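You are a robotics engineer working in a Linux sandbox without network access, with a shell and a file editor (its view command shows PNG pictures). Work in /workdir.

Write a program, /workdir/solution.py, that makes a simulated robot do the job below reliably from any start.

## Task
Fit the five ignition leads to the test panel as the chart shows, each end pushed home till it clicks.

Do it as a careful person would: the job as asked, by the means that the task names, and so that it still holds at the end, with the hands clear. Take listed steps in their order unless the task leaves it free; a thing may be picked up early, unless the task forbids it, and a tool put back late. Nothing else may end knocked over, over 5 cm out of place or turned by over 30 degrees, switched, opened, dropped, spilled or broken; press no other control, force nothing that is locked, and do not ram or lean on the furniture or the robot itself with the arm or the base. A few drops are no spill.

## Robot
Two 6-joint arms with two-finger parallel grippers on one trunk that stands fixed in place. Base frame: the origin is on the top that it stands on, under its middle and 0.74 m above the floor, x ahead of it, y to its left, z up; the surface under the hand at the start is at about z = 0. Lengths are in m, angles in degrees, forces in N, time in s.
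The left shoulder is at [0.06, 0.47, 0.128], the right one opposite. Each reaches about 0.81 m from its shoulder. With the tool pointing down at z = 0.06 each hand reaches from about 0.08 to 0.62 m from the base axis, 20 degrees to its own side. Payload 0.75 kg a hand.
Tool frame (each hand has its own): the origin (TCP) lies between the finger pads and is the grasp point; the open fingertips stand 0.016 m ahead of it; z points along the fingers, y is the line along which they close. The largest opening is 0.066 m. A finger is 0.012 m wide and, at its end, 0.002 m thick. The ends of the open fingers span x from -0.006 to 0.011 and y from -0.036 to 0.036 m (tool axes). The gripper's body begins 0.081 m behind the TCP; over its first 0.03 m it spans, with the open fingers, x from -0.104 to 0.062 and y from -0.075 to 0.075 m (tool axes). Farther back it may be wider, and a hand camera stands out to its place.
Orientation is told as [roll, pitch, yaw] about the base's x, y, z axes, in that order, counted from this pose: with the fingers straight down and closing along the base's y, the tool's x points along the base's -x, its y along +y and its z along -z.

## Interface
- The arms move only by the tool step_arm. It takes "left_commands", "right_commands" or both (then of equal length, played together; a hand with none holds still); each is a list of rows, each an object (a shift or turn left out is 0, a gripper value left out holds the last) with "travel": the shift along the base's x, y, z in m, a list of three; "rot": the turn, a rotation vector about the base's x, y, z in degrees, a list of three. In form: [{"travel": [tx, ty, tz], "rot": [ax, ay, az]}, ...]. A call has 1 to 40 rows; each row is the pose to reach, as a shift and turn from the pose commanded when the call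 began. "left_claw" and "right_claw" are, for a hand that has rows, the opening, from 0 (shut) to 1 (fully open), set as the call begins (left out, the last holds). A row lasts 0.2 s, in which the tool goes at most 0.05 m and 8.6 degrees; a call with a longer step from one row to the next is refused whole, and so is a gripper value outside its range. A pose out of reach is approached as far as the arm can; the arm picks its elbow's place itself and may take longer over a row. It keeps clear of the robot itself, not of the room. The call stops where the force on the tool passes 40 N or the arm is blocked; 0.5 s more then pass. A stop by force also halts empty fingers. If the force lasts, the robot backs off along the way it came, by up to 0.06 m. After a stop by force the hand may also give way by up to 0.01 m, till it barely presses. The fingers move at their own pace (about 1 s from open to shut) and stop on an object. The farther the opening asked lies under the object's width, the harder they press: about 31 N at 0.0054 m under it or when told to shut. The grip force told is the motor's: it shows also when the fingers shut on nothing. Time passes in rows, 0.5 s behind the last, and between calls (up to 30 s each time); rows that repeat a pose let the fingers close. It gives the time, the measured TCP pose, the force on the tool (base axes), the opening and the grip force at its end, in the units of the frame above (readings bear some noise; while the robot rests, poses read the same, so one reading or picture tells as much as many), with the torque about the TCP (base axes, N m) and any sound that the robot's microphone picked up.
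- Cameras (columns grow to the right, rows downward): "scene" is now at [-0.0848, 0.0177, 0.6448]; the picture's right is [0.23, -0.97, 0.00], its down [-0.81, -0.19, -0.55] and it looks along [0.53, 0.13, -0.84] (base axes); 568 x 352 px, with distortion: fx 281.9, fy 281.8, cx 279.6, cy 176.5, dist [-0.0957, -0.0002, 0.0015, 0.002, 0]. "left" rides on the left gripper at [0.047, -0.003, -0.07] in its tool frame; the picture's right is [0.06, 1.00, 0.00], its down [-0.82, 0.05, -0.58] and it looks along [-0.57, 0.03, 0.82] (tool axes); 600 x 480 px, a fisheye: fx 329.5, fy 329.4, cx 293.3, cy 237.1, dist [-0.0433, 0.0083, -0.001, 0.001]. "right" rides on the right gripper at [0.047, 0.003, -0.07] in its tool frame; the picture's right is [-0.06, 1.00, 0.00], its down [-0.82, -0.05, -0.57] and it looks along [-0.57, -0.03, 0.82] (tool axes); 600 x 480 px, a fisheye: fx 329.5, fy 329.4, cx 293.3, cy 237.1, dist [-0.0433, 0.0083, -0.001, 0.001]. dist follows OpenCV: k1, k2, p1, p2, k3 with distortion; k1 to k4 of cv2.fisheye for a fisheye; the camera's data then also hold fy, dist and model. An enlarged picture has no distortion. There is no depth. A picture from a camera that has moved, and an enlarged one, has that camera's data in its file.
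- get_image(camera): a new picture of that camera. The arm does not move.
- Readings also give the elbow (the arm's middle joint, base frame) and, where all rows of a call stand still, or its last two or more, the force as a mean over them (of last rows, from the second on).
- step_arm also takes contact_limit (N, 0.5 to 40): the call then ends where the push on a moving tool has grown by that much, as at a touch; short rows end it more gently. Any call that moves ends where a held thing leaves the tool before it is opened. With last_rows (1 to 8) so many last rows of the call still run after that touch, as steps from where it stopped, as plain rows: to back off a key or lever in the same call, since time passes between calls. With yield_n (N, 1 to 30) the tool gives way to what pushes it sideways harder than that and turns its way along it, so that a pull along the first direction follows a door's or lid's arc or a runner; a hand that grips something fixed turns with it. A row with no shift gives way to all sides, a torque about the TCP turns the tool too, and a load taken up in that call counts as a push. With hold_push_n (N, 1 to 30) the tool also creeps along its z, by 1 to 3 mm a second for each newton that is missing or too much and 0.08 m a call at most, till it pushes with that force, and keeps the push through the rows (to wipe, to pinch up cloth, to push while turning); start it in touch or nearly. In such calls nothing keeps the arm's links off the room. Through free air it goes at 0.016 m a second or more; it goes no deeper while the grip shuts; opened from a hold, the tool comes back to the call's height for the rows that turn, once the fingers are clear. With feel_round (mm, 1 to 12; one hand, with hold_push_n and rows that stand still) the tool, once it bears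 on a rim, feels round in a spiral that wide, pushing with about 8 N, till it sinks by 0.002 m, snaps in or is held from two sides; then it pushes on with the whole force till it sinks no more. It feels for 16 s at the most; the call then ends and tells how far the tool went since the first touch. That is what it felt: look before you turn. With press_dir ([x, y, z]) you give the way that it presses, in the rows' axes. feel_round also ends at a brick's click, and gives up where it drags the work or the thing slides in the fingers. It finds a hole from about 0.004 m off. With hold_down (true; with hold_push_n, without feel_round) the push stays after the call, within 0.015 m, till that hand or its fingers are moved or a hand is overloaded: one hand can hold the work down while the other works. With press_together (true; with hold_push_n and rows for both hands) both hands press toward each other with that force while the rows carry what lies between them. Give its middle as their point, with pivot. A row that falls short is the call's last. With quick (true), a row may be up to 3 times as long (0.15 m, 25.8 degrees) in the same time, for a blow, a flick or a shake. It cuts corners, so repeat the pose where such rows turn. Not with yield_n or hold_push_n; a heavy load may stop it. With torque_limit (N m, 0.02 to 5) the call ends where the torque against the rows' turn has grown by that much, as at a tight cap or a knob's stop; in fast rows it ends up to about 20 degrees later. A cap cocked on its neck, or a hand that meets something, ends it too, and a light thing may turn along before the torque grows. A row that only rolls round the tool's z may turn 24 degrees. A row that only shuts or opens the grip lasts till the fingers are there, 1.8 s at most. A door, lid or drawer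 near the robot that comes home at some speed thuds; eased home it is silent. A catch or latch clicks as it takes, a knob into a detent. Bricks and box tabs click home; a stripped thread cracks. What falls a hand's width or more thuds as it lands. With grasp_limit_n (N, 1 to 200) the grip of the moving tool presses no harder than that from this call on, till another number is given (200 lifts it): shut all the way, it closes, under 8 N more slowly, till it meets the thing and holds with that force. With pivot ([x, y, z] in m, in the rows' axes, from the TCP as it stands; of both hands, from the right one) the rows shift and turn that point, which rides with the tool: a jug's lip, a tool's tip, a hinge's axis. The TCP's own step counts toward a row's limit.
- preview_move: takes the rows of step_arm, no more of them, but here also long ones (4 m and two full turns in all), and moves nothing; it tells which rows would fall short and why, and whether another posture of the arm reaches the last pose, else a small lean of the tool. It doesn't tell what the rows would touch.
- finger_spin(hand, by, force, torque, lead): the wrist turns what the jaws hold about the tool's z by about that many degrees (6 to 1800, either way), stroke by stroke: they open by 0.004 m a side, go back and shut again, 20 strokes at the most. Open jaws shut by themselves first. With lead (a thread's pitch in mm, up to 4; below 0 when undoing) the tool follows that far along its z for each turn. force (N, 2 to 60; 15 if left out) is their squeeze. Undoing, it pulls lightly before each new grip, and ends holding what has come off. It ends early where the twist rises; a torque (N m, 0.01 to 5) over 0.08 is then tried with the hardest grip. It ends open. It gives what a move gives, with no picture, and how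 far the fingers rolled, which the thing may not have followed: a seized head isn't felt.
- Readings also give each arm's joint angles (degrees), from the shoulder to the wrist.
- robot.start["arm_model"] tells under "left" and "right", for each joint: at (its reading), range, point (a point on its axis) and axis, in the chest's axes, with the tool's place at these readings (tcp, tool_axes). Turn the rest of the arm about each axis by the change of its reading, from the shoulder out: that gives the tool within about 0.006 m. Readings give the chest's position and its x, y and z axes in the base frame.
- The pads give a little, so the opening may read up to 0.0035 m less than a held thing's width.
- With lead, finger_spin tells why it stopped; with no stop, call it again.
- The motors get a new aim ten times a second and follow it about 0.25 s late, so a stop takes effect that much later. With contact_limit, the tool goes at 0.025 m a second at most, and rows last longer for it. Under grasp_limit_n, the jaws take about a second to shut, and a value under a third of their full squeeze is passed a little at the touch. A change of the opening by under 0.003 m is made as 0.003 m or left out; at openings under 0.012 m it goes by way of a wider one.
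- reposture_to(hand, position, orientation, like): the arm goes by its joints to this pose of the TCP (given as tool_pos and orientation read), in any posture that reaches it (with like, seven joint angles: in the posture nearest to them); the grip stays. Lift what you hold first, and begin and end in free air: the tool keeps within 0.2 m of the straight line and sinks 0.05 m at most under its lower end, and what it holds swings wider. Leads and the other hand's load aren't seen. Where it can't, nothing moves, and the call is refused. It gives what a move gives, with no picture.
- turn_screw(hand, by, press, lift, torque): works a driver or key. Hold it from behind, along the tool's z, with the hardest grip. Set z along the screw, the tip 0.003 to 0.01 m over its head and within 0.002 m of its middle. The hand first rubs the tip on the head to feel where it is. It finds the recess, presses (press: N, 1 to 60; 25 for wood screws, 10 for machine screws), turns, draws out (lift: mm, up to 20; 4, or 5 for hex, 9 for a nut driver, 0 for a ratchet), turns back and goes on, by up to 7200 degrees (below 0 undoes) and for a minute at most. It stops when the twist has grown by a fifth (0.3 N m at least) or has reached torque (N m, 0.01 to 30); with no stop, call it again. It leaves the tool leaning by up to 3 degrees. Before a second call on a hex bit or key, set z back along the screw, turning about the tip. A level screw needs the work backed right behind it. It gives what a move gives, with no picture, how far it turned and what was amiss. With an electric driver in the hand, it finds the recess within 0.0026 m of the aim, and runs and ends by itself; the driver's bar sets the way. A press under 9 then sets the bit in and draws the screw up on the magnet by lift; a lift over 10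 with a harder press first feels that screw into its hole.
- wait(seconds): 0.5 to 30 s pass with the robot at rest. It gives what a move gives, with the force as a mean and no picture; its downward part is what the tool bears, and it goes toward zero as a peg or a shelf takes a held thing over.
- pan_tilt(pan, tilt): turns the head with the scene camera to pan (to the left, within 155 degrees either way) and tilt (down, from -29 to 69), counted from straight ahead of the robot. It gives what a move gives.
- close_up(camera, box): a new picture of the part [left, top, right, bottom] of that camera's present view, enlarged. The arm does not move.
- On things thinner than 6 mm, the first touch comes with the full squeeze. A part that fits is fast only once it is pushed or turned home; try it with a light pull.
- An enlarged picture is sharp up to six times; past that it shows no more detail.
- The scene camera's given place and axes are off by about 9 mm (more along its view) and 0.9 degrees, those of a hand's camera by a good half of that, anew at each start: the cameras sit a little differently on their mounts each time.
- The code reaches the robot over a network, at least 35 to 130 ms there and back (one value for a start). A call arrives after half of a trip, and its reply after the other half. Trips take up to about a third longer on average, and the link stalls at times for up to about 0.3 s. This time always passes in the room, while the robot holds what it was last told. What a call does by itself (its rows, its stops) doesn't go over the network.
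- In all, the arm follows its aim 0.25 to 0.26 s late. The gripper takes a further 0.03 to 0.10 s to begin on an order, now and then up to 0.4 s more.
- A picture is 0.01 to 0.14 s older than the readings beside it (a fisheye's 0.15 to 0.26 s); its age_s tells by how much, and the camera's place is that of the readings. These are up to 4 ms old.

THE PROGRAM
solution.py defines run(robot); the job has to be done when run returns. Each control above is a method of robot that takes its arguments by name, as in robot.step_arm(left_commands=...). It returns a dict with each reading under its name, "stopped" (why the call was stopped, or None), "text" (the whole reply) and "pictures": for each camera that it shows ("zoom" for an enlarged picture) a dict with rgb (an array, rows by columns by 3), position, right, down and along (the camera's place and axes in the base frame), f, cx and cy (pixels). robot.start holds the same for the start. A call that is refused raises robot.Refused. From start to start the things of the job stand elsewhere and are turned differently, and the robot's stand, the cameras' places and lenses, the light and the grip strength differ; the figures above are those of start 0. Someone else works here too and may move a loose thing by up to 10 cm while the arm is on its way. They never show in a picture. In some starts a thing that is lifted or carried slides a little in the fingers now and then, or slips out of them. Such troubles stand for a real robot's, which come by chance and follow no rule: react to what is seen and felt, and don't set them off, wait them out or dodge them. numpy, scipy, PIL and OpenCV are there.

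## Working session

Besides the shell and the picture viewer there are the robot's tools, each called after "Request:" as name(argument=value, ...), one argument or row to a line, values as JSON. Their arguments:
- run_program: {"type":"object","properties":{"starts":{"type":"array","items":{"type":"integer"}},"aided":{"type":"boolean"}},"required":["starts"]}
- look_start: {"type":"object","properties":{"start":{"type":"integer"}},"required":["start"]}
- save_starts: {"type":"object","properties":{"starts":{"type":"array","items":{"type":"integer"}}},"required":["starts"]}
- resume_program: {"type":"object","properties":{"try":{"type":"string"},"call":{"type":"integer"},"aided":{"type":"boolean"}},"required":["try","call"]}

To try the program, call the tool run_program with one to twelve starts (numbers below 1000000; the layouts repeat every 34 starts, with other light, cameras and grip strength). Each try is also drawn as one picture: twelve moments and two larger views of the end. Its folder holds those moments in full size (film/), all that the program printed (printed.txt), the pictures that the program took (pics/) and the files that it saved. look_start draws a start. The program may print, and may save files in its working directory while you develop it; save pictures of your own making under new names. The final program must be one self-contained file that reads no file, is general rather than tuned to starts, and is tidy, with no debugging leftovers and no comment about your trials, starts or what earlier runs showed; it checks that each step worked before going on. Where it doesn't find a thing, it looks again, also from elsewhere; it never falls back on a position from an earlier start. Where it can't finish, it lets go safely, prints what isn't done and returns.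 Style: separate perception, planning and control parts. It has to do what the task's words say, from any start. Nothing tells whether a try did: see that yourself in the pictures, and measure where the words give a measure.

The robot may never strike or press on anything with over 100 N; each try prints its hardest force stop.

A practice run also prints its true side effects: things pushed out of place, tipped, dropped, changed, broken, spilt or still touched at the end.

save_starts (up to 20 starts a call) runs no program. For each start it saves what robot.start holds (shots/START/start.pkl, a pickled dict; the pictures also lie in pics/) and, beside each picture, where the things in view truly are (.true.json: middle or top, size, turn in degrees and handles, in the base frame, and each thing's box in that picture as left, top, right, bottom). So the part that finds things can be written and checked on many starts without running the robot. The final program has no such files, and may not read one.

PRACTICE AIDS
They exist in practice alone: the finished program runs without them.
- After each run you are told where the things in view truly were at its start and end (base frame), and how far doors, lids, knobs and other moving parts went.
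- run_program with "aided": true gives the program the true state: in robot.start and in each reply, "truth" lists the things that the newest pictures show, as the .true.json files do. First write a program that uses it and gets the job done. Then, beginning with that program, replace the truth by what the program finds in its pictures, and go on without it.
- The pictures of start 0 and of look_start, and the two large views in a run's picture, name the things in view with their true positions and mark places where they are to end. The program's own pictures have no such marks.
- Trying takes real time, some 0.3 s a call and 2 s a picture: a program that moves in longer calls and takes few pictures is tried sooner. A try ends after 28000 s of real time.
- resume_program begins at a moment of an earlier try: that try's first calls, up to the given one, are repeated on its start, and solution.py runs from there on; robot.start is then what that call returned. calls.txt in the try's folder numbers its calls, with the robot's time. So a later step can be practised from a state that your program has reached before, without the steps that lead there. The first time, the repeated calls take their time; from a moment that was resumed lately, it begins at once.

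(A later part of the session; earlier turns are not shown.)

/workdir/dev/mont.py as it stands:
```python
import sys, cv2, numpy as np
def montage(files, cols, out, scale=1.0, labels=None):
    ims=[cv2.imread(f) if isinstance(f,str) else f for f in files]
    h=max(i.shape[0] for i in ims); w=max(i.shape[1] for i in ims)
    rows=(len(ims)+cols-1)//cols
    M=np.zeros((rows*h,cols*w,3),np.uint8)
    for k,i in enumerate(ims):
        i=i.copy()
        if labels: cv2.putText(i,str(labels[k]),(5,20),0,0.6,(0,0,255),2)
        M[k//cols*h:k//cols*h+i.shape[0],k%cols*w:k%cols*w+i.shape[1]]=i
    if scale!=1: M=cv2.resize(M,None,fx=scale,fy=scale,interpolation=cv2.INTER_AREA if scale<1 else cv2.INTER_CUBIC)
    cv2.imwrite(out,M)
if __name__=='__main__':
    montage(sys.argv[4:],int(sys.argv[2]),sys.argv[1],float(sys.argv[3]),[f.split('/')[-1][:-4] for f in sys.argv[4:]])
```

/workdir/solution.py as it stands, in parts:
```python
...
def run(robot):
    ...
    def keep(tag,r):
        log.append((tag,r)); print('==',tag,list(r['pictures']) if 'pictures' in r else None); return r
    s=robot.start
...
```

```bash
cd /workdir; ls -R runs/004_start0; cat runs/004_start0/calls.txt | cut -c1-200; cut -c1-700 runs/004_start0/printed.txt | grep -v "orange plug lead" | head -120
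```

```text
runs/004_start0:
calls.txt
film
film.png
log.pkl
pics
printed.txt
solution.py

runs/004_start0/film:
00_0s.png
01_0s.png
02_4s.png
03_4s.png
04_4s.png
05_4s.png
06_11s.png
07_11s.png
08_11s.png
09_11s.png
10_11s.png
11_11s.png

runs/004_start0/pics:
000_left.json
000_left.png
000_right.json
000_right.png
000_scene.json
000_scene.png
003_scene.json
003_scene.png
004_zoom.json
004_zoom.png
005_zoom.json
005_zoom.png
006_zoom.json
006_zoom.png
008_right.json
008_right.png
009_zoom.json
009_zoom.png
011_zoom.json
011_zoom.png
014_right.json
014_right.png
1 2.2 s step_arm
2 3.4 s pan_tilt
3 3.5 s get_image
4 3.6 s close_up
5 3.7 s close_up
6 3.8 s close_up
7 6.8 s step_arm
8 6.9 s get_image
9 7.0 s close_up
10 8.4 s step_arm
11 8.5 s close_up
12 11.1 s step_arm
13 11.2 s get_image
14 11.3 s preview_move
== park []
clock: 2.2
left_tool_pos: [0.2974, 0.4103, 0.2774]
left_orientation: [0.1, 0.4, -0.1]
left_wrist_force: [4.3, -1.4, 2.9]
left_ft_torque: [-0.05, -0.14, 0.02]
left_opening: 0.066
left_finger_force: 0.3
left_joint angles: [14.1, -20.6, 0.0, 101.6, 0.0, 99.5, 13.9]
left_elbow: [0.0119, 0.482, 0.43]
right_tool_pos: [0.3043, -0.396, 0.277]
right_orientation: [-0.1, 0.3, 0.3]
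right_wrist_force: [4.0, 2.3, 1.1]
right_ft_torque: [0.01, -0.17, 0.03]
right_opening: 0.066
right_finger_force: 0.1
right_joint angles: [16.9, -18.8, 0.0, 100.0, 0.0, 99.1, 16.6]
right_elbow: [0.0221, -0.4819, 0.431]
left joints allow a turn about the tool's z of: [180.0, -160.0]
right joints allow a turn about the tool's z of: [150.0, -190.0]
chest position: [-0.0, 0.0002, 0.1282]
chest axes: [[1.0, 0.0, 0.0], [0.0, 1.0, 0.0], [0.0, 0.0, 1.0]]
head pan, tilt: [13.3, 56.8]
{'stopped': None, 'clock': 2.2, 'left_tool_pos': [0.2974, 0.4103, 0.2774], 'left_orientation': [0.1, 0.4, -0.1], 'left_wrist_force': [4.3, -1.4, 2.9], 'left_ft_torque': [-0.05, -0.14, 0.02], 'left_opening': 0.066, 'left_finger_force': 0.3, 'left_joint angles': [14.1, -20.6, 0.0, 101.6, 0.0, 99.5, 13.9], 'left_elbow': [0.0119, 0.482, 0.43], 'right_tool_pos': [0.3043, -0.396, 0.277], 'right_orientation': [-0.1, 0.3, 0.3], 'right_wrist_force': [4.0, 2.3, 1.1], 'right_ft_torque': [0.01, -0.17, 0.03], 'right_opening': 0.066, 'right_finger_force': 0.1, 'right_joint angles': [16.9, -18.8, 0.0, 100.0, 0.0, 99.1, 16.6], 'right_elbow': [0.0221, -0.4819, 0.431], "left joints allow a turn about the tool
== pt []
clock: 3.4
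left_tool_pos: [0.2973, 0.4105, 0.2773]
left_orientation: [0.1, 0.5, -0.2]
left_wrist_force: [4.2, -1.3, 2.2]
left_ft_torque: [-0.02, -0.15, 0.02]
left_opening: 0.066
left_finger_force: 0.1
left_joint angles: [14.1, -20.6, 0.0, 101.6, 0.0, 99.6, 13.9]
left_elbow: [0.0119, 0.482, 0.43]
right_tool_pos: [0.3042, -0.396, 0.2769]
right_orientation: [-0.1, 0.4, 0.3]
right_wrist_force: [3.7, 1.6, 2.3]
right_ft_torque: [-0.02, -0.2, 0.01]
right_opening: 0.066
right_finger_force: 0.1
right_joint angles: [16.9, -18.8, 0.0, 100.1, 0.0, 99.1, 16.5]
right_elbow: [0.0221, -0.4819, 0.431]
chest position: [-0.0, 0.0002, 0.1282]
chest axes: [[1.0, 0.0, 0.0], [0.0, 1.0, 0.0], [0.0, 0.0, 1.0]]
head pan, tilt: [0.0, 45.1]
== img ['scene']
taken
== zoom ['zoom']
2.65 times; it has an f, cx and cy of its own {'position': array([-0.0697, -0.    ,  0.6619]), 'right': array([-4.e-04, -1.e+00,  0.e+00]), 'down': array([-7.081e-01,  3.000e-04, -7.062e-01]), 'along': array([ 7.062e-01, -3.000e-04, -7.081e-01]), 'f': 747.9, 'cx': 255.9, 'cy': 207.2, 'age_s': 0.029, 'rgb': (351, 568, 3)}
== zoom ['zoom']
== zoom ['zoom']
5.81 times; it has an f, cx and cy of its own {'position': array([-0.0697, -0.    ,  0.6619]), 'right': array([-4.e-04, -1.e+00,  0.e+00]), 'down': array([-7.081e-01,  3.000e-04, -7.062e-01]), 'along': array([ 7.062e-01, -3.000e-04, -7.081e-01]), 'f': 1637.0, 'cx': 47.4, 'cy': 155.3, 'age_s': 0.019, 'rgb': (351, 568, 3)}
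== m []
clock: 6.8
left_tool_pos: [0.2973, 0.4105, 0.2773]
left_orientation: [0.1, 0.5, -0.2]
left_wrist_force: [4.3, -2.1, 3.3]
left_ft_torque: [-0.02, -0.17, 0.02]
left_opening: 0.066
left_finger_force: 0.1
left_joint angles: [14.1, -20.6, 0.0, 101.6, 0.0, 99.6, 13.9]
left_elbow: [0.0119, 0.482, 0.43]
right_tool_pos: [0.336, -0.0716, 0.1127]
right_orientation: [-1.1, -24.2, 0.6]
right_wrist_force: [-2.9, -5.1, 0.5]
right_ft_torque: [-0.13, 0.1, -0.07]
right_opening: 0.066
right_finger_force: 0.1
right_joint angles: [64.2, 20.5, 0.0, 87.7, -24.7, 63.8, 73.2]
right_elbow: [0.13, -0.3248, 0.388]
right joints allow a turn about the tool's z of: [100.0, -240.0]
chest position: [-0.0, 0.0002, 0.1282]
chest axes: [[1.0, 0.0, 0.0], [0.0, 1.0, 0.0], [0.0, 0.0, 1.0]]
head pan, tilt: [0.0, 45.1]
== img ['right']
== zoom ['zoom']
1.70 times; it has an f, cx and cy of its own {'position': array([ 0.2657, -0.0668,  0.1573]), 'right': array([0.0511, 0.9986, 0.0086]), 'down': array([ 0.5078, -0.0333,  0.8609]), 'along': array([ 0.86  , -0.0396, -0.5088]), 'f': 561.0, 'cx': 283.8, 'cy': 337.9, 'age_s': 0.219, 'rgb': (600, 600, 3)}
== m []
== zoom ['zoom']
== m []
clock: 11.1
left_tool_pos: [0.2973, 0.4105, 0.2773]
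left_orientation: [0.1, 0.5, -0.2]
left_wrist_force: [4.8, -0.2, 2.2]
left_mean force: [4.53, -1.5, 2.43]
left_ft_torque: [-0.01, -0.2, 0.03]
left_opening: 0.066
left_finger_force: 0.1
left_joint angles: [14.1, -20.6, 0.0, 101.6, 0.0, 99.6, 13.9]
left_elbow: [0.0119, 0.482, 0.43]
right_tool_pos: [0.3402, 0.0299, 0.1116]
right_orientation: [-1.1, -24.8, 0.7]
right_wrist_force: [-0.5, -2.7, 1.2]
right_mean force: [-1.42, -3.61, 0.21]
right_ft_torque: [-0.12, 0.03, -0.04]
right_opening: 0.0132
right_finger_force: 0.0
right_joint angles: [68.6, 40.7, 0.0, 53.7, -23.8, 77.9, 71.7]
right_elbow: [0.1479, -0.2461, 0.316]
right joints allow a turn about the tool's z of: [100.0, -240.0]
chest position: [-0.0, 0.0002, 0.1282]
chest axes: [[1.0, 0.0, 0.0], [0.0, 1.0, 0.0], [0.0, 0.0, 1.0]]
head pan, tilt: [0.0, 45.1]
== img ['right']
```

```bash
cd /workdir && P=runs/004_start0/pics; python3 dev/mont.py view/m1.png 3 1 $P/004_zoom.png $P/005_zoom.png $P/006_zoom.png $P/009_zoom.png $P/011_zoom.png $P/014_right.png; tail -c 5000 runs/004_start0/printed.txt | grep -o "{'stopped.\{0,600\}" | head -3
```

```text
{'stopped': None, 'text': 'right hand would fall short: row 1 (row 1: the arm is stretched; short by 0.365 m and 52.0 degrees; no clear posture reaches the last pose from here)', 'right hand would fall short': 'row 1 (row 1: the arm is stretched; short by 0.365 m and 52.0 degrees; no clear posture reaches the last pose from here)', 'truth': [{'name': 'orange plug lead', 'centre': [0.218, 0.046, 0.003], 'corners': [[0.148, 0.005, 0.003], [0.159, -0.016, 0.003], [0.299, 0.082, 0.009], [0.279, 0.12, 0.008]], 'top_z': 0.009}, {'name': 'orange tower plug', 'centre': [0.3, 0.136, 0.008], 'size': [0.015, 0.01
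```

View /workdir/view/m1.png

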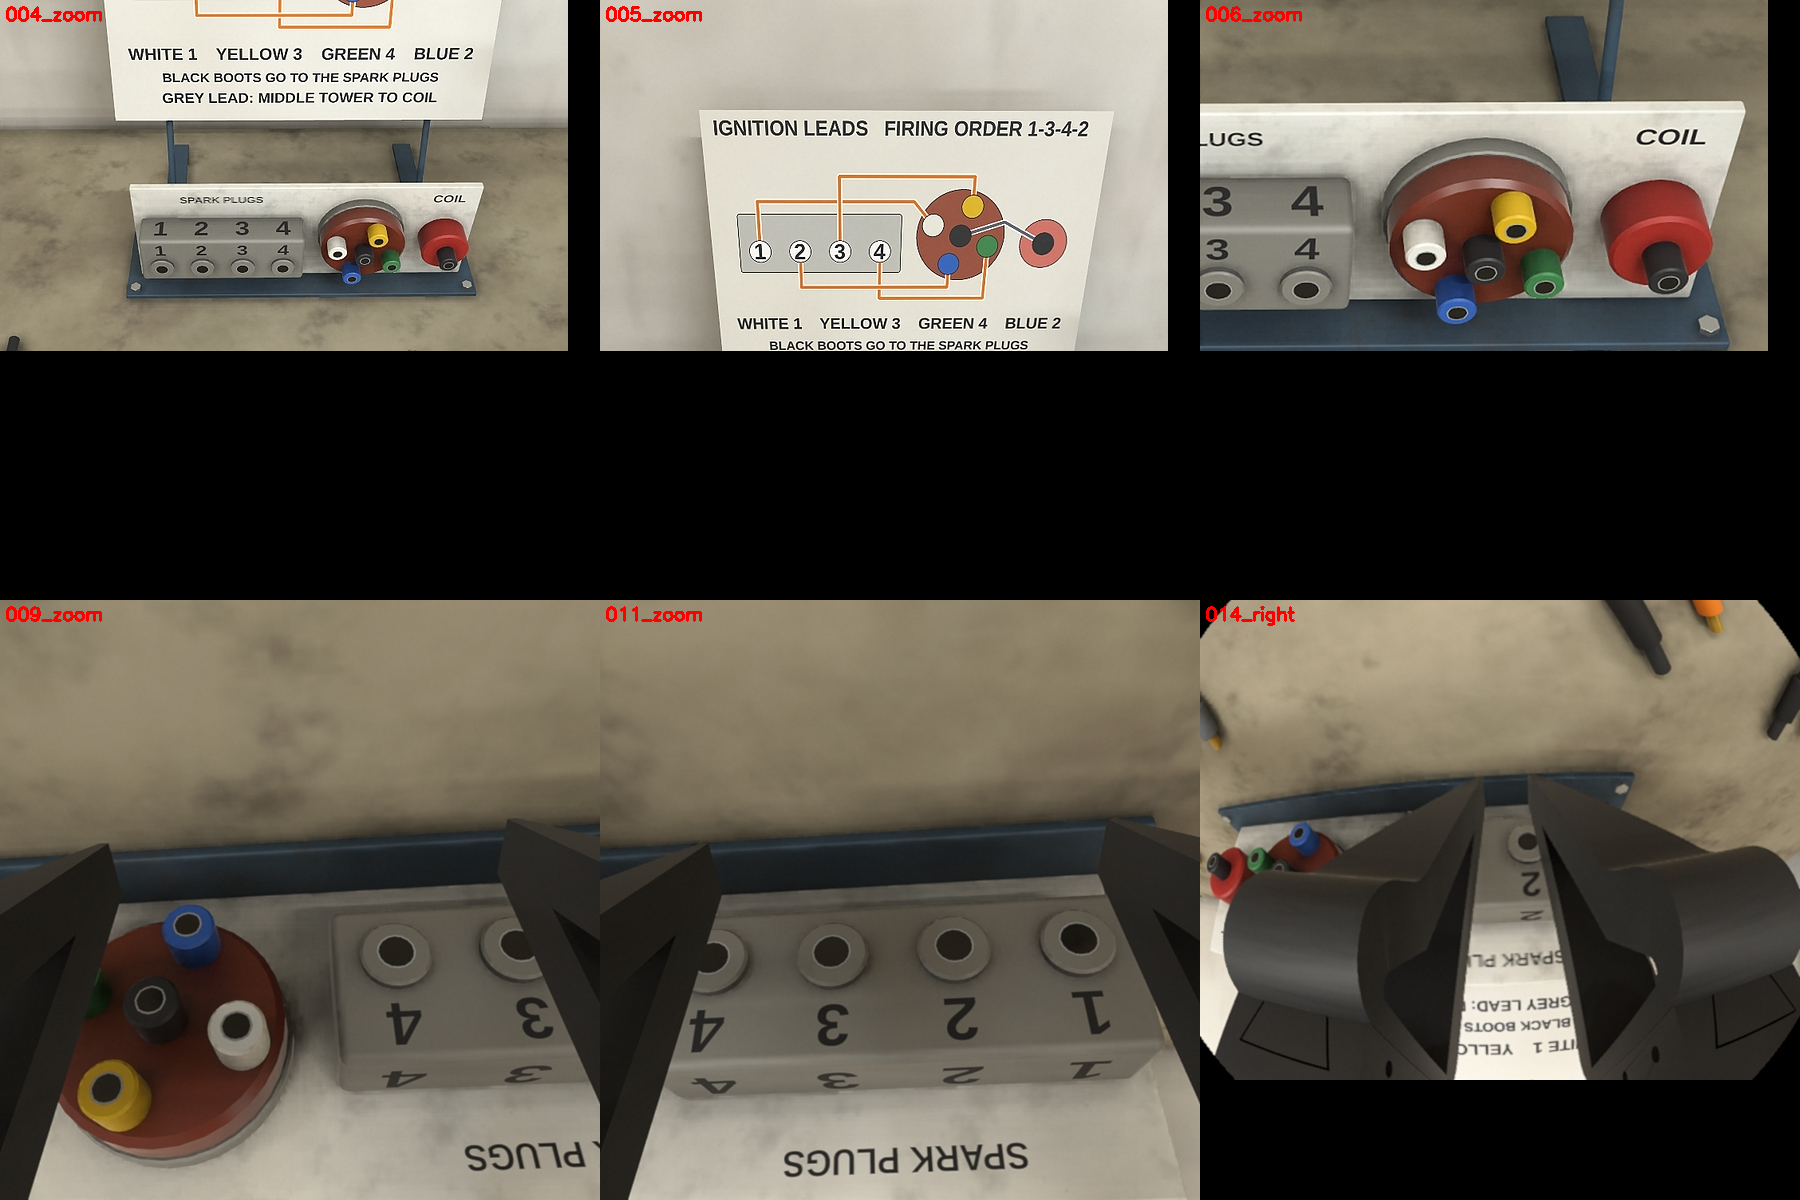

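View /workdir/runs/004_start0/film.png

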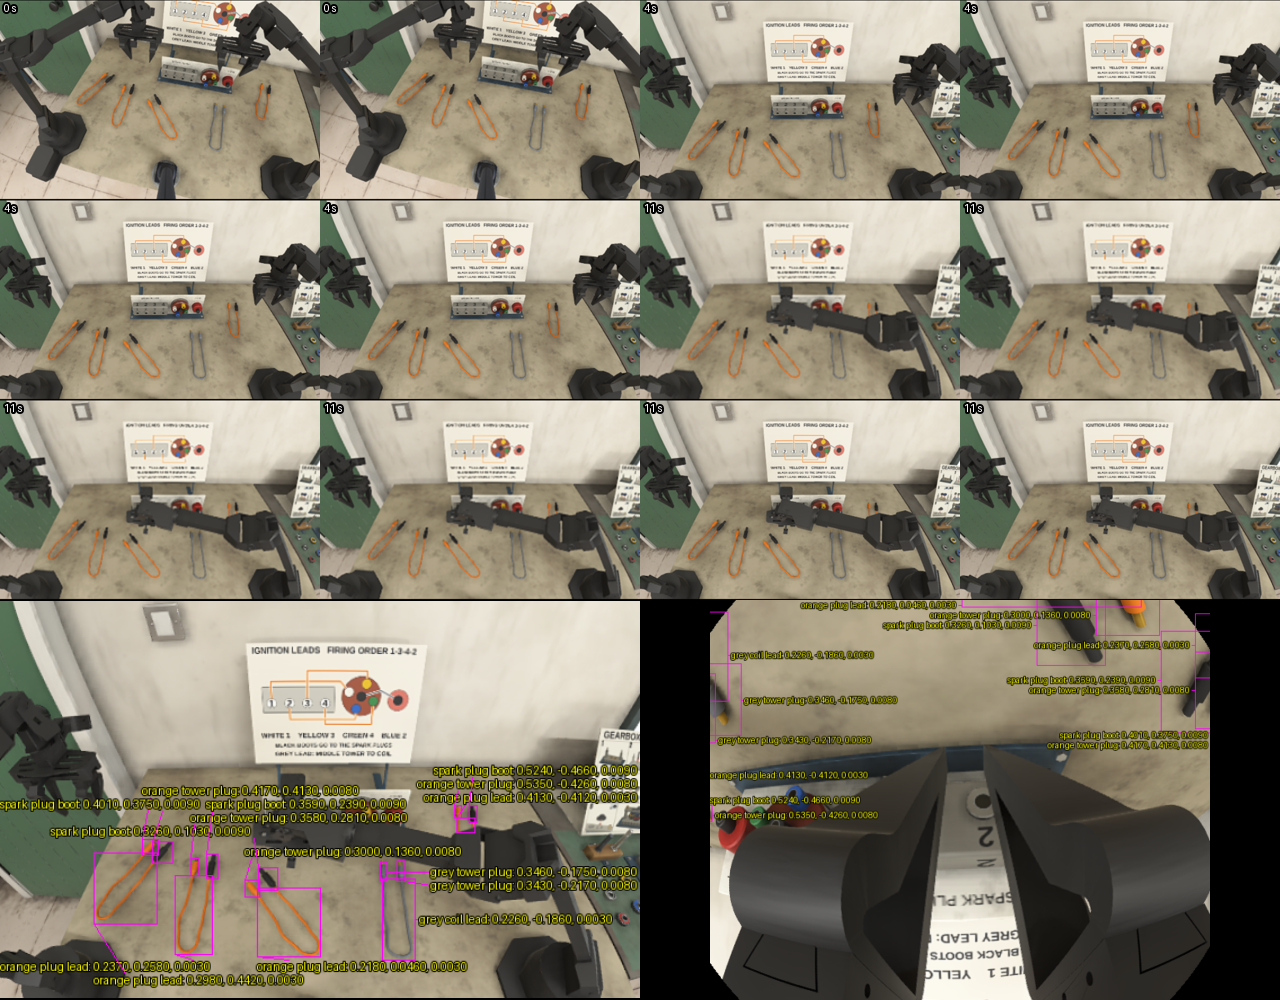

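```bash
cd /workdir && cat > dev/base0.py <<'EOF'
import numpy as np, pickle, time, cv2
from scipy.spatial.transform import Rotation as Rot
R0=np.diag([-1.,1,-1])
def ori(o): return Rot.from_euler('xyz',o,degrees=True).as_matrix()@R0
def toolR(yaw,pitch,roll=0):
    "pitch>0: fingers lean forward"
    return Rot.from_euler('ZYX',[yaw,-pitch,roll],degrees=True).as_matrix()@R0
def rv(R): return Rot.from_matrix(R).as_rotvec(degrees=True)
def Rv(v): return Rot.from_rotvec(v,degrees=True).as_matrix()
class Bot:
    def __init__(s,robot):
        s.r=robot; s.last=robot.start; s.log=[('start',{},robot.start)]
        s.cmd={h:s.pose(h) for h in('left','right')}
    def call(s,name,**k):
        r=getattr(s.r,name)(**k)
        s.log.append((name,k,r))
        if 'left_tool_pos' in r: s.last=r
        if 'truth' in r: s.truth=r['truth']
        return r
    def pose(s,h): return np.array(s.last[h+'_tool_pos']),ori(s.last[h+'_orientation'])
    def step(s,h,d,w=(0,0,0),claw=None,v=0.04,hold=0,**k):
        d=np.array(d,float); w=np.array(w,float)
        n=int(max(1,np.ceil(np.linalg.norm(d)/v),np.ceil(np.linalg.norm(w)/7)))
        rows=[{'travel':list(d*(i+1)/n),'rot':list(w*(i+1)/n)} for i in range(n)]
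        rows+=[rows[-1]]*hold
        k[h+'_commands']=rows
        if claw is not None: k[h+'_claw']=claw
        r=s.call('step_arm',**k)
        p,R=s.cmd[h]; s.cmd[h]=(p+d,Rv(w)@R)
        r['cmd']={a:b for a,b in s.cmd.items()}
        if r['stopped']: print('STOP',r['stopped'])
        return r
    def goto(s,h,p,R,**k):
        p0,R0_=s.cmd[h]
        return s.step(h,np.array(p)-p0,rv(R@R0_.T),**k)
    def save(s): pickle.dump(s.log,open('log.pkl','wb'))
EOF
cat > dev/e2.py <<'EOF'
def run(robot):
    b=Bot(robot)
    b.goto('left',[0.28,0.42,0.25],toolR(0,0)); b.goto('right',[0.28,-0.42,0.25],toolR(0,0))
    b.call('pan_tilt',pan=0,tilt=50)
    b.call('get_image',camera='scene')
    b.call('close_up',camera='scene',box=[225,110,365,200])
    for h,sg in(('right',-1),('left',1)):
        for (x,y,z,yaw,pit) in [(0.33,0.2,0.12,-35,50),(0.33,0.1,0.10,-15,55),(0.33,0.1,0.22,-15,35),(0.33,0.0,0.2,0,40),(0.33,0.0,0.09,0,55),(0.33,-0.08,0.12,15,50),(0.3,-0.08,0.2,0,40)]:
            r=b.goto(h,[x,sg*y-0.01,z],toolR(sg*yaw,pit),hold=2)
            print(h,np.round(b.pose(h)[0]-b.cmd[h][0],4),rv(b.pose(h)[1]@b.cmd[h][1].T).round(1),r[h+'_joint angles'])
            b.call('close_up',camera=h,box=[110,20,490,240])
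        b.goto(h,[0.28,sg*0.42,0.25],toolR(0,0))
    b.save()
EOF
cat dev/base0.py dev/e2.py > solution.py
```

```text
(no output)
```

Request:
run_program(
  starts=[0,9],
)

```text
start 0: the program ran to its end; ended at 38 s after 35 calls; force stops 0; side effects: none; picture: runs/005_start0/film.png
truly, at the start (base frame, m): orange plug lead middle [0.218, 0.046, 0.003]; orange tower plug middle [0.3, 0.136, 0.008], turned -52.0 degrees; spark plug boot middle [0.326, 0.103, 0.009], turned -52.0 degrees; orange plug lead middle [0.237, 0.258, 0.003]; orange tower plug middle [0.358, 0.281, 0.008], turned -89.0 degrees; spark plug boot middle [0.359, 0.239, 0.009], turned -89.0 degrees; orange plug lead middle [0.298, 0.442, 0.003]; orange tower plug middle [0.417, 0.413, 0.008], turned -113.0 degrees; spark plug boot middle [0.401, 0.375, 0.009], turned -113.0 degrees; orange plug lead middle [0.413, -0.412, 0.003]; orange tower plug middle [0.535, -0.426, 0.008], turned -106.0 degrees; spark plug boot middle [0.524, -0.466, 0.009], turned -106.0 degrees; grey coil lead middle [0.226, -0.186, 0.003]; grey tower plug middle [0.346, -0.175, 0.008], turned -95.0 degrees; grey tower plug middle [0.343, -0.217, 0.008], turned -95.0 degrees
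truly, at the end (base frame, m): orange plug lead middle [0.218, 0.046, 0.003]; orange tower plug middle [0.3, 0.136, 0.008], turned -52.0 degrees; spark plug boot middle [0.326, 0.103, 0.009], turned -52.0 degrees; orange plug lead middle [0.237, 0.258, 0.003]; orange tower plug middle [0.358, 0.281, 0.008], turned -89.0 degrees; spark plug boot middle [0.359, 0.239, 0.009], turned -89.0 degrees; orange plug lead middle [0.298, 0.442, 0.003]; orange tower plug middle [0.417, 0.413, 0.008], turned -113.0 degrees; spark plug boot middle [0.401, 0.375, 0.009], turned -113.0 degrees; orange plug lead middle [0.413, -0.412, 0.003]; orange tower plug middle [0.535, -0.426, 0.008], turned -106.0 degrees; spark plug boot middle [0.524, -0.466, 0.009], turned -106.0 degrees; grey coil lead middle [0.226, -0.186, 0.003]; grey tower plug middle [0.346, -0.175, 0.008], turned -95.0 degrees; grey tower plug middle [0.343, -0.217, 0.008], turned -95.0 degrees; ball bearing middle [0.305, -0.735, 0.007], turned -90.0 degrees
right [-0.0004 -0.0017  0.0058] [ 0.5 -0.1  0.4] [49.4, -14.6, 0.0, 141.5, -71.8, 11.1, 80.8]
right [-0.0006 -0.0045  0.0012] [0.  0.1 0.6] [70.2, 9.1, 0.0, 122.4, -80.0, 42.6, 115.6]
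right [-0.0017 -0.0018 -0.0087] [-0.9  0.5  0.8] [64.2, 2.1, 0.0, 97.4, -29.5, 60.2, 58.4]
right [-0.0015 -0.0011 -0.0015] [-0.1  0.1  0.6] [72.9, 24.7, 0.0, 69.8, -39.2, 75.2, 79.1]
right [ 0.0012 -0.0037  0.0027] [0.1 0.  0.4] [76.7, 31.1, 0.0, 88.2, -63.0, 63.2, 108.4]
right [ 0.0019 -0.0025 -0.0012] [-0.4 -0.4  0.9] [78.0, 59.7, 0.0, 26.8, -50.5, 93.9, 88.4]
right [ 0.0025  0.0009 -0.018 ] [-1.9 -0.2  0.3] [78.3, 47.2, 0.0, 33.9, -39.6, 90.5, 73.8]
left [0.0004 0.001  0.0059] [-0.7 -0.4 -0.2] [52.6, -11.4, 0.0, 138.6, -75.9, 13.6, 87.0]
left [-0.0027  0.0046 -0.0017] [ 0.4 -0.1 -0.7] [71.7, 12.2, 0.0, 118.4, -78.4, 44.0, 114.1]
left [-0.0049 -0.0008 -0.0109] [ 1.2  0.5 -0.8] [66.1, 5.9, 0.0, 92.9, -30.0, 62.0, 59.8]
left [-0.002   0.0023 -0.0033] [ 0.3 -0.  -0.7] [73.7, 28.9, 0.0, 63.5, -39.0, 77.5, 78.0]
left [-0.0002  0.      0.0007] [-0.1  0.  -0.5] [77.5, 35.2, 0.0, 81.3, -61.6, 65.1, 105.9]
left [ 0.0004  0.0121 -0.0068] [ 0.8 -1.  -2.3] [78.5, 65.9, 0.0, 16.0, -51.6, 96.3, 84.0]
left [-0.0022  0.0112 -0.0214] [ 1.2 -0.6 -2. ] [78.9, 47.4, 0.0, 34.3, -39.6, 88.8, 73.9]

start 9: the program ran to its end; ended at 41 s after 35 calls; force stops 1, the hardest at 56 N; side effects: none; picture: runs/005_start9/film.png
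truly, at the start (base frame, m): orange plug lead middle [0.125, 0.073, 0.003]; orange tower plug middle [0.247, 0.07, 0.008], turned -101.0 degrees; spark plug boot middle [0.239, 0.029, 0.009], turned -101.0 degrees; orange plug lead middle [0.249, 0.21, 0.003]; orange tower plug middle [0.372, 0.2, 0.008], turned -104.0 degrees; spark plug boot middle [0.361, 0.159, 0.009], turned -104.0 degrees; orange plug lead middle [0.333, 0.344, 0.003]; orange tower plug middle [0.447, 0.299, 0.008], turned -121.0 degrees; spark plug boot middle [0.426, 0.263, 0.009], turned -121.0 degrees; orange plug lead middle [0.293, -0.413, 0.003]; orange tower plug middle [0.412, -0.387, 0.008], turned -87.0 degrees; spark plug boot middle [0.414, -0.429, 0.009], turned -87.0 degrees; grey coil lead middle [0.123, -0.226, 0.003]; grey tower plug middle [0.243, -0.212, 0.008], turned -93.0 degrees; grey tower plug middle [0.241, -0.254, 0.008], turned -93.0 degrees
truly, at the end (base frame, m): orange plug lead middle [0.125, 0.073, 0.003]; orange tower plug middle [0.247, 0.07, 0.008], turned -101.0 degrees; spark plug boot middle [0.239, 0.029, 0.009], turned -101.0 degrees; orange plug lead middle [0.249, 0.21, 0.003]; orange tower plug middle [0.372, 0.2, 0.008], turned -104.0 degrees; spark plug boot middle [0.361, 0.159, 0.009], turned -104.0 degrees; orange plug lead middle [0.333, 0.344, 0.003]; orange tower plug middle [0.447, 0.299, 0.008], turned -121.0 degrees; spark plug boot middle [0.426, 0.263, 0.009], turned -121.0 degrees; orange plug lead middle [0.293, -0.413, 0.003]; orange tower plug middle [0.412, -0.387, 0.008], turned -87.0 degrees; spark plug boot middle [0.414, -0.429, 0.009], turned -87.0 degrees; grey coil lead middle [0.123, -0.226, 0.003]; grey tower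 plug middle [0.243, -0.212, 0.008], turned -93.0 degrees; grey tower plug middle [0.241, -0.254, 0.008], turned -93.0 degrees; short shaft middle [0.27, -0.767, 0.046], turned -90.0 degrees
right [-0.0002 -0.0033  0.0072] [ 0.5 -0.1  0.5] [49.1, -15.0, 0.0, 141.5, -69.5, 11.0, 78.1]
right [-0.0013 -0.0056  0.0003] [-0.3  0.   0.7] [70.3, 9.1, 0.0, 122.7, -80.2, 42.6, 115.5]
right [-0.0016 -0.001  -0.0105] [-1.   0.6  0.6] [64.2, 2.3, 0.0, 97.3, -29.5, 60.3, 58.6]
right [-0.0016 -0.0041 -0.0031] [-0.5  0.3  0.8] [72.8, 24.4, 0.0, 70.5, -39.0, 75.3, 78.8]
right [-0.0011 -0.0022  0.0036] [ 0.3 -0.   0.3] [77.0, 31.1, 0.0, 88.1, -62.9, 63.4, 108.7]
right [-0.006  -0.0007 -0.0033] [-0.5 -0.1  1.5] [78.7, 59.2, 0.0, 28.1, -50.3, 93.8, 88.9]
right [-0.0017 -0.0003 -0.019 ] [-1.8  0.3  0.7] [78.5, 46.1, 0.0, 36.0, -39.0, 89.8, 74.3]
left [0.0001 0.0026 0.0054] [-0.6  0.1 -0.5] [52.1, -11.6, 0.0, 138.7, -73.3, 12.9, 84.1]
left [-0.0014  0.0045  0.0002] [ 0.1 -0.  -1. ] [71.4, 12.0, 0.0, 118.4, -78.6, 43.5, 114.1]
left [-0.0018  0.0003 -0.0111] [ 1.   0.6 -0.7] [65.6, 5.9, 0.0, 93.0, -29.7, 61.7, 59.3]
left [-0.0016  0.0021 -0.0027] [ 0.2 -0.  -0.7] [73.6, 29.0, 0.0, 63.2, -39.0, 77.6, 78.0]
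left [-0.0053  0.0003  0.015 ] [ 0.8 -1.4 -1.8] [78.3, 33.6, 0.0, 81.9, -62.7, 66.0, 104.7]
STOP stopped in row 3 (left hand): the force on the tool passed its limit at 56 N (the readings are from after the stop); the commanded pose is now the measured one
left [-0.0057  0.04   -0.0135] [ 6.6 -0.2 -4.8] [78.6, 52.6, 0.0, 43.8, -51.7, 89.2, 89.3]
left [-0.0019  0.0352 -0.023 ] [ 5.4 -1.4 -6. ] [78.6, 39.3, 0.0, 49.8, -40.8, 83.4, 72.7]
```

```bash
cd /workdir; P=runs/005_start9/pics; python3 dev/mont.py view/m1.png 5 0.55 $P/*zoom.png; ls runs/005_start9/film; cat $P/005_zoom.json;  cat $P/007_zoom.json
```

```text
00_0s.png
01_6s.png
02_6s.png
03_6s.png
04_11s.png
05_16s.png
06_23s.png
07_30s.png
08_35s.png
09_35s.png
10_41s.png
11_41s.pngcat: runs/005_start9/pics/005_zoom.json: No such file or directory
cat: runs/005_start9/pics/007_zoom.json: No such file or directory
```

View /workdir/view/m1.png

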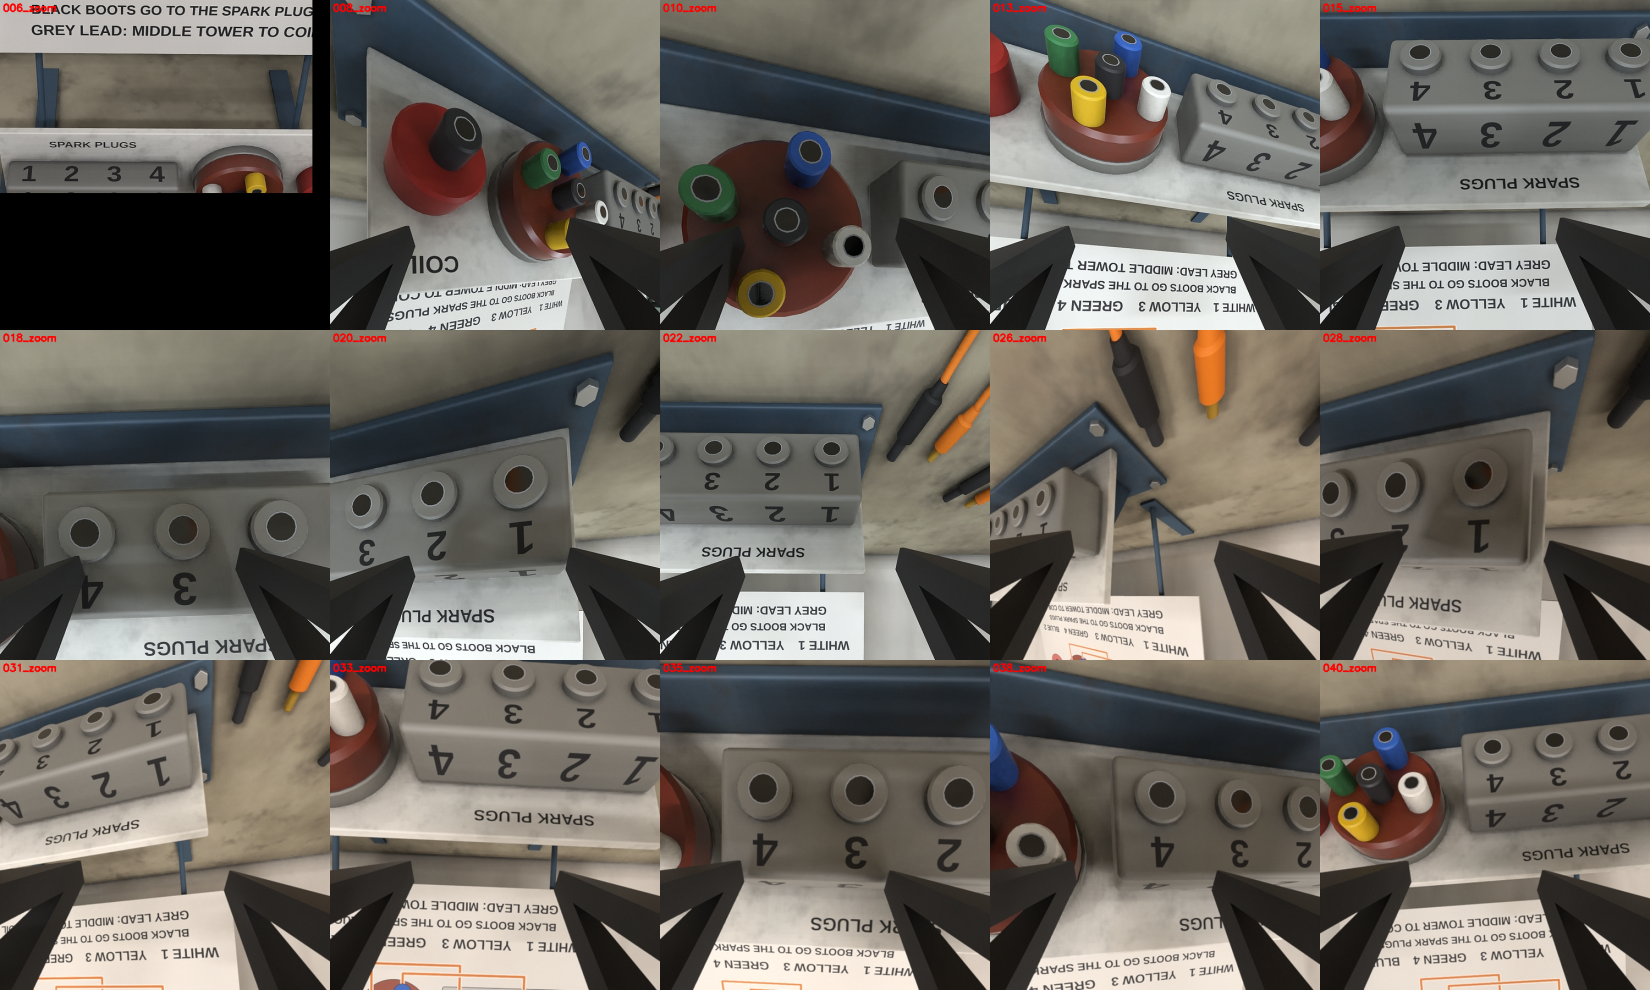

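```bash
cd /workdir && cat > dev/ell.py <<'EOF'
import pickle, numpy as np, cv2, sys
sys.path.insert(0,'dev')
from mont import montage
def ellipses(rgb,amin=60,amax=9000):
    g=cv2.GaussianBlur(rgb.max(2),(0,0),0.7)
    out=[]
    for t in range(30,150,6):
        cs,_=cv2.findContours((g<t).astype(np.uint8),cv2.RETR_LIST,cv2.CHAIN_APPROX_NONE)
        for c in cs:
            a=cv2.contourArea(c)
            if not amin<a<amax or len(c)<12: continue
            (x,y),(w,h),an=cv2.fitEllipse(c)
            if min(w,h)<0.3*max(w,h): continue
            if g[int(np.clip(y,0,g.shape[0]-1)),int(np.clip(x,0,g.shape[1]-1))]>=t: continue
            p=c[:,0]-[x,y]; ca,sa=np.cos(np.radians(an)),np.sin(np.radians(an))
            r=np.hypot((p[:,0]*ca+p[:,1]*sa)/(w/2),(-p[:,0]*sa+p[:,1]*ca)/(h/2))
            if np.std(r)*min(w,h)/2<0.45: out.append((x,y,w,h,an,t))
    G=[]
    for e in out:
        for q in G:
            if np.hypot(q[0][0]-e[0],q[0][1]-e[1])<0.2*min(e[2:4]) and abs(q[0][3]/e[3]-1)<0.25: q.append(e); break
        else: G.append([e])
    return [q[len(q)//2] for q in G if len(q)>=2]
if __name__=='__main__':
    log=pickle.load(open(sys.argv[1]+'/log.pkl','rb'))
    ims=[];lab=[]
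    for i,(n,k,r) in enumerate(log):
        if n!='close_up': continue
        p=r['pictures']['zoom']; im=p['rgb'][:,:,::-1].copy()
        E=ellipses(p['rgb'],amin=40)
        for j,e in enumerate(E):
            cv2.ellipse(im,(e[:2],e[2:4],e[4]),(0,255,0),1); cv2.putText(im,str(j),(int(e[0])+15,int(e[1])),0,1,(0,255,255),2)
        ims.append(im); lab.append(i)
    montage(ims,5,'view/m1.png',0.55,lab)
EOF
python3 dev/ell.py runs/005_start0
```

```text
(no output)
```

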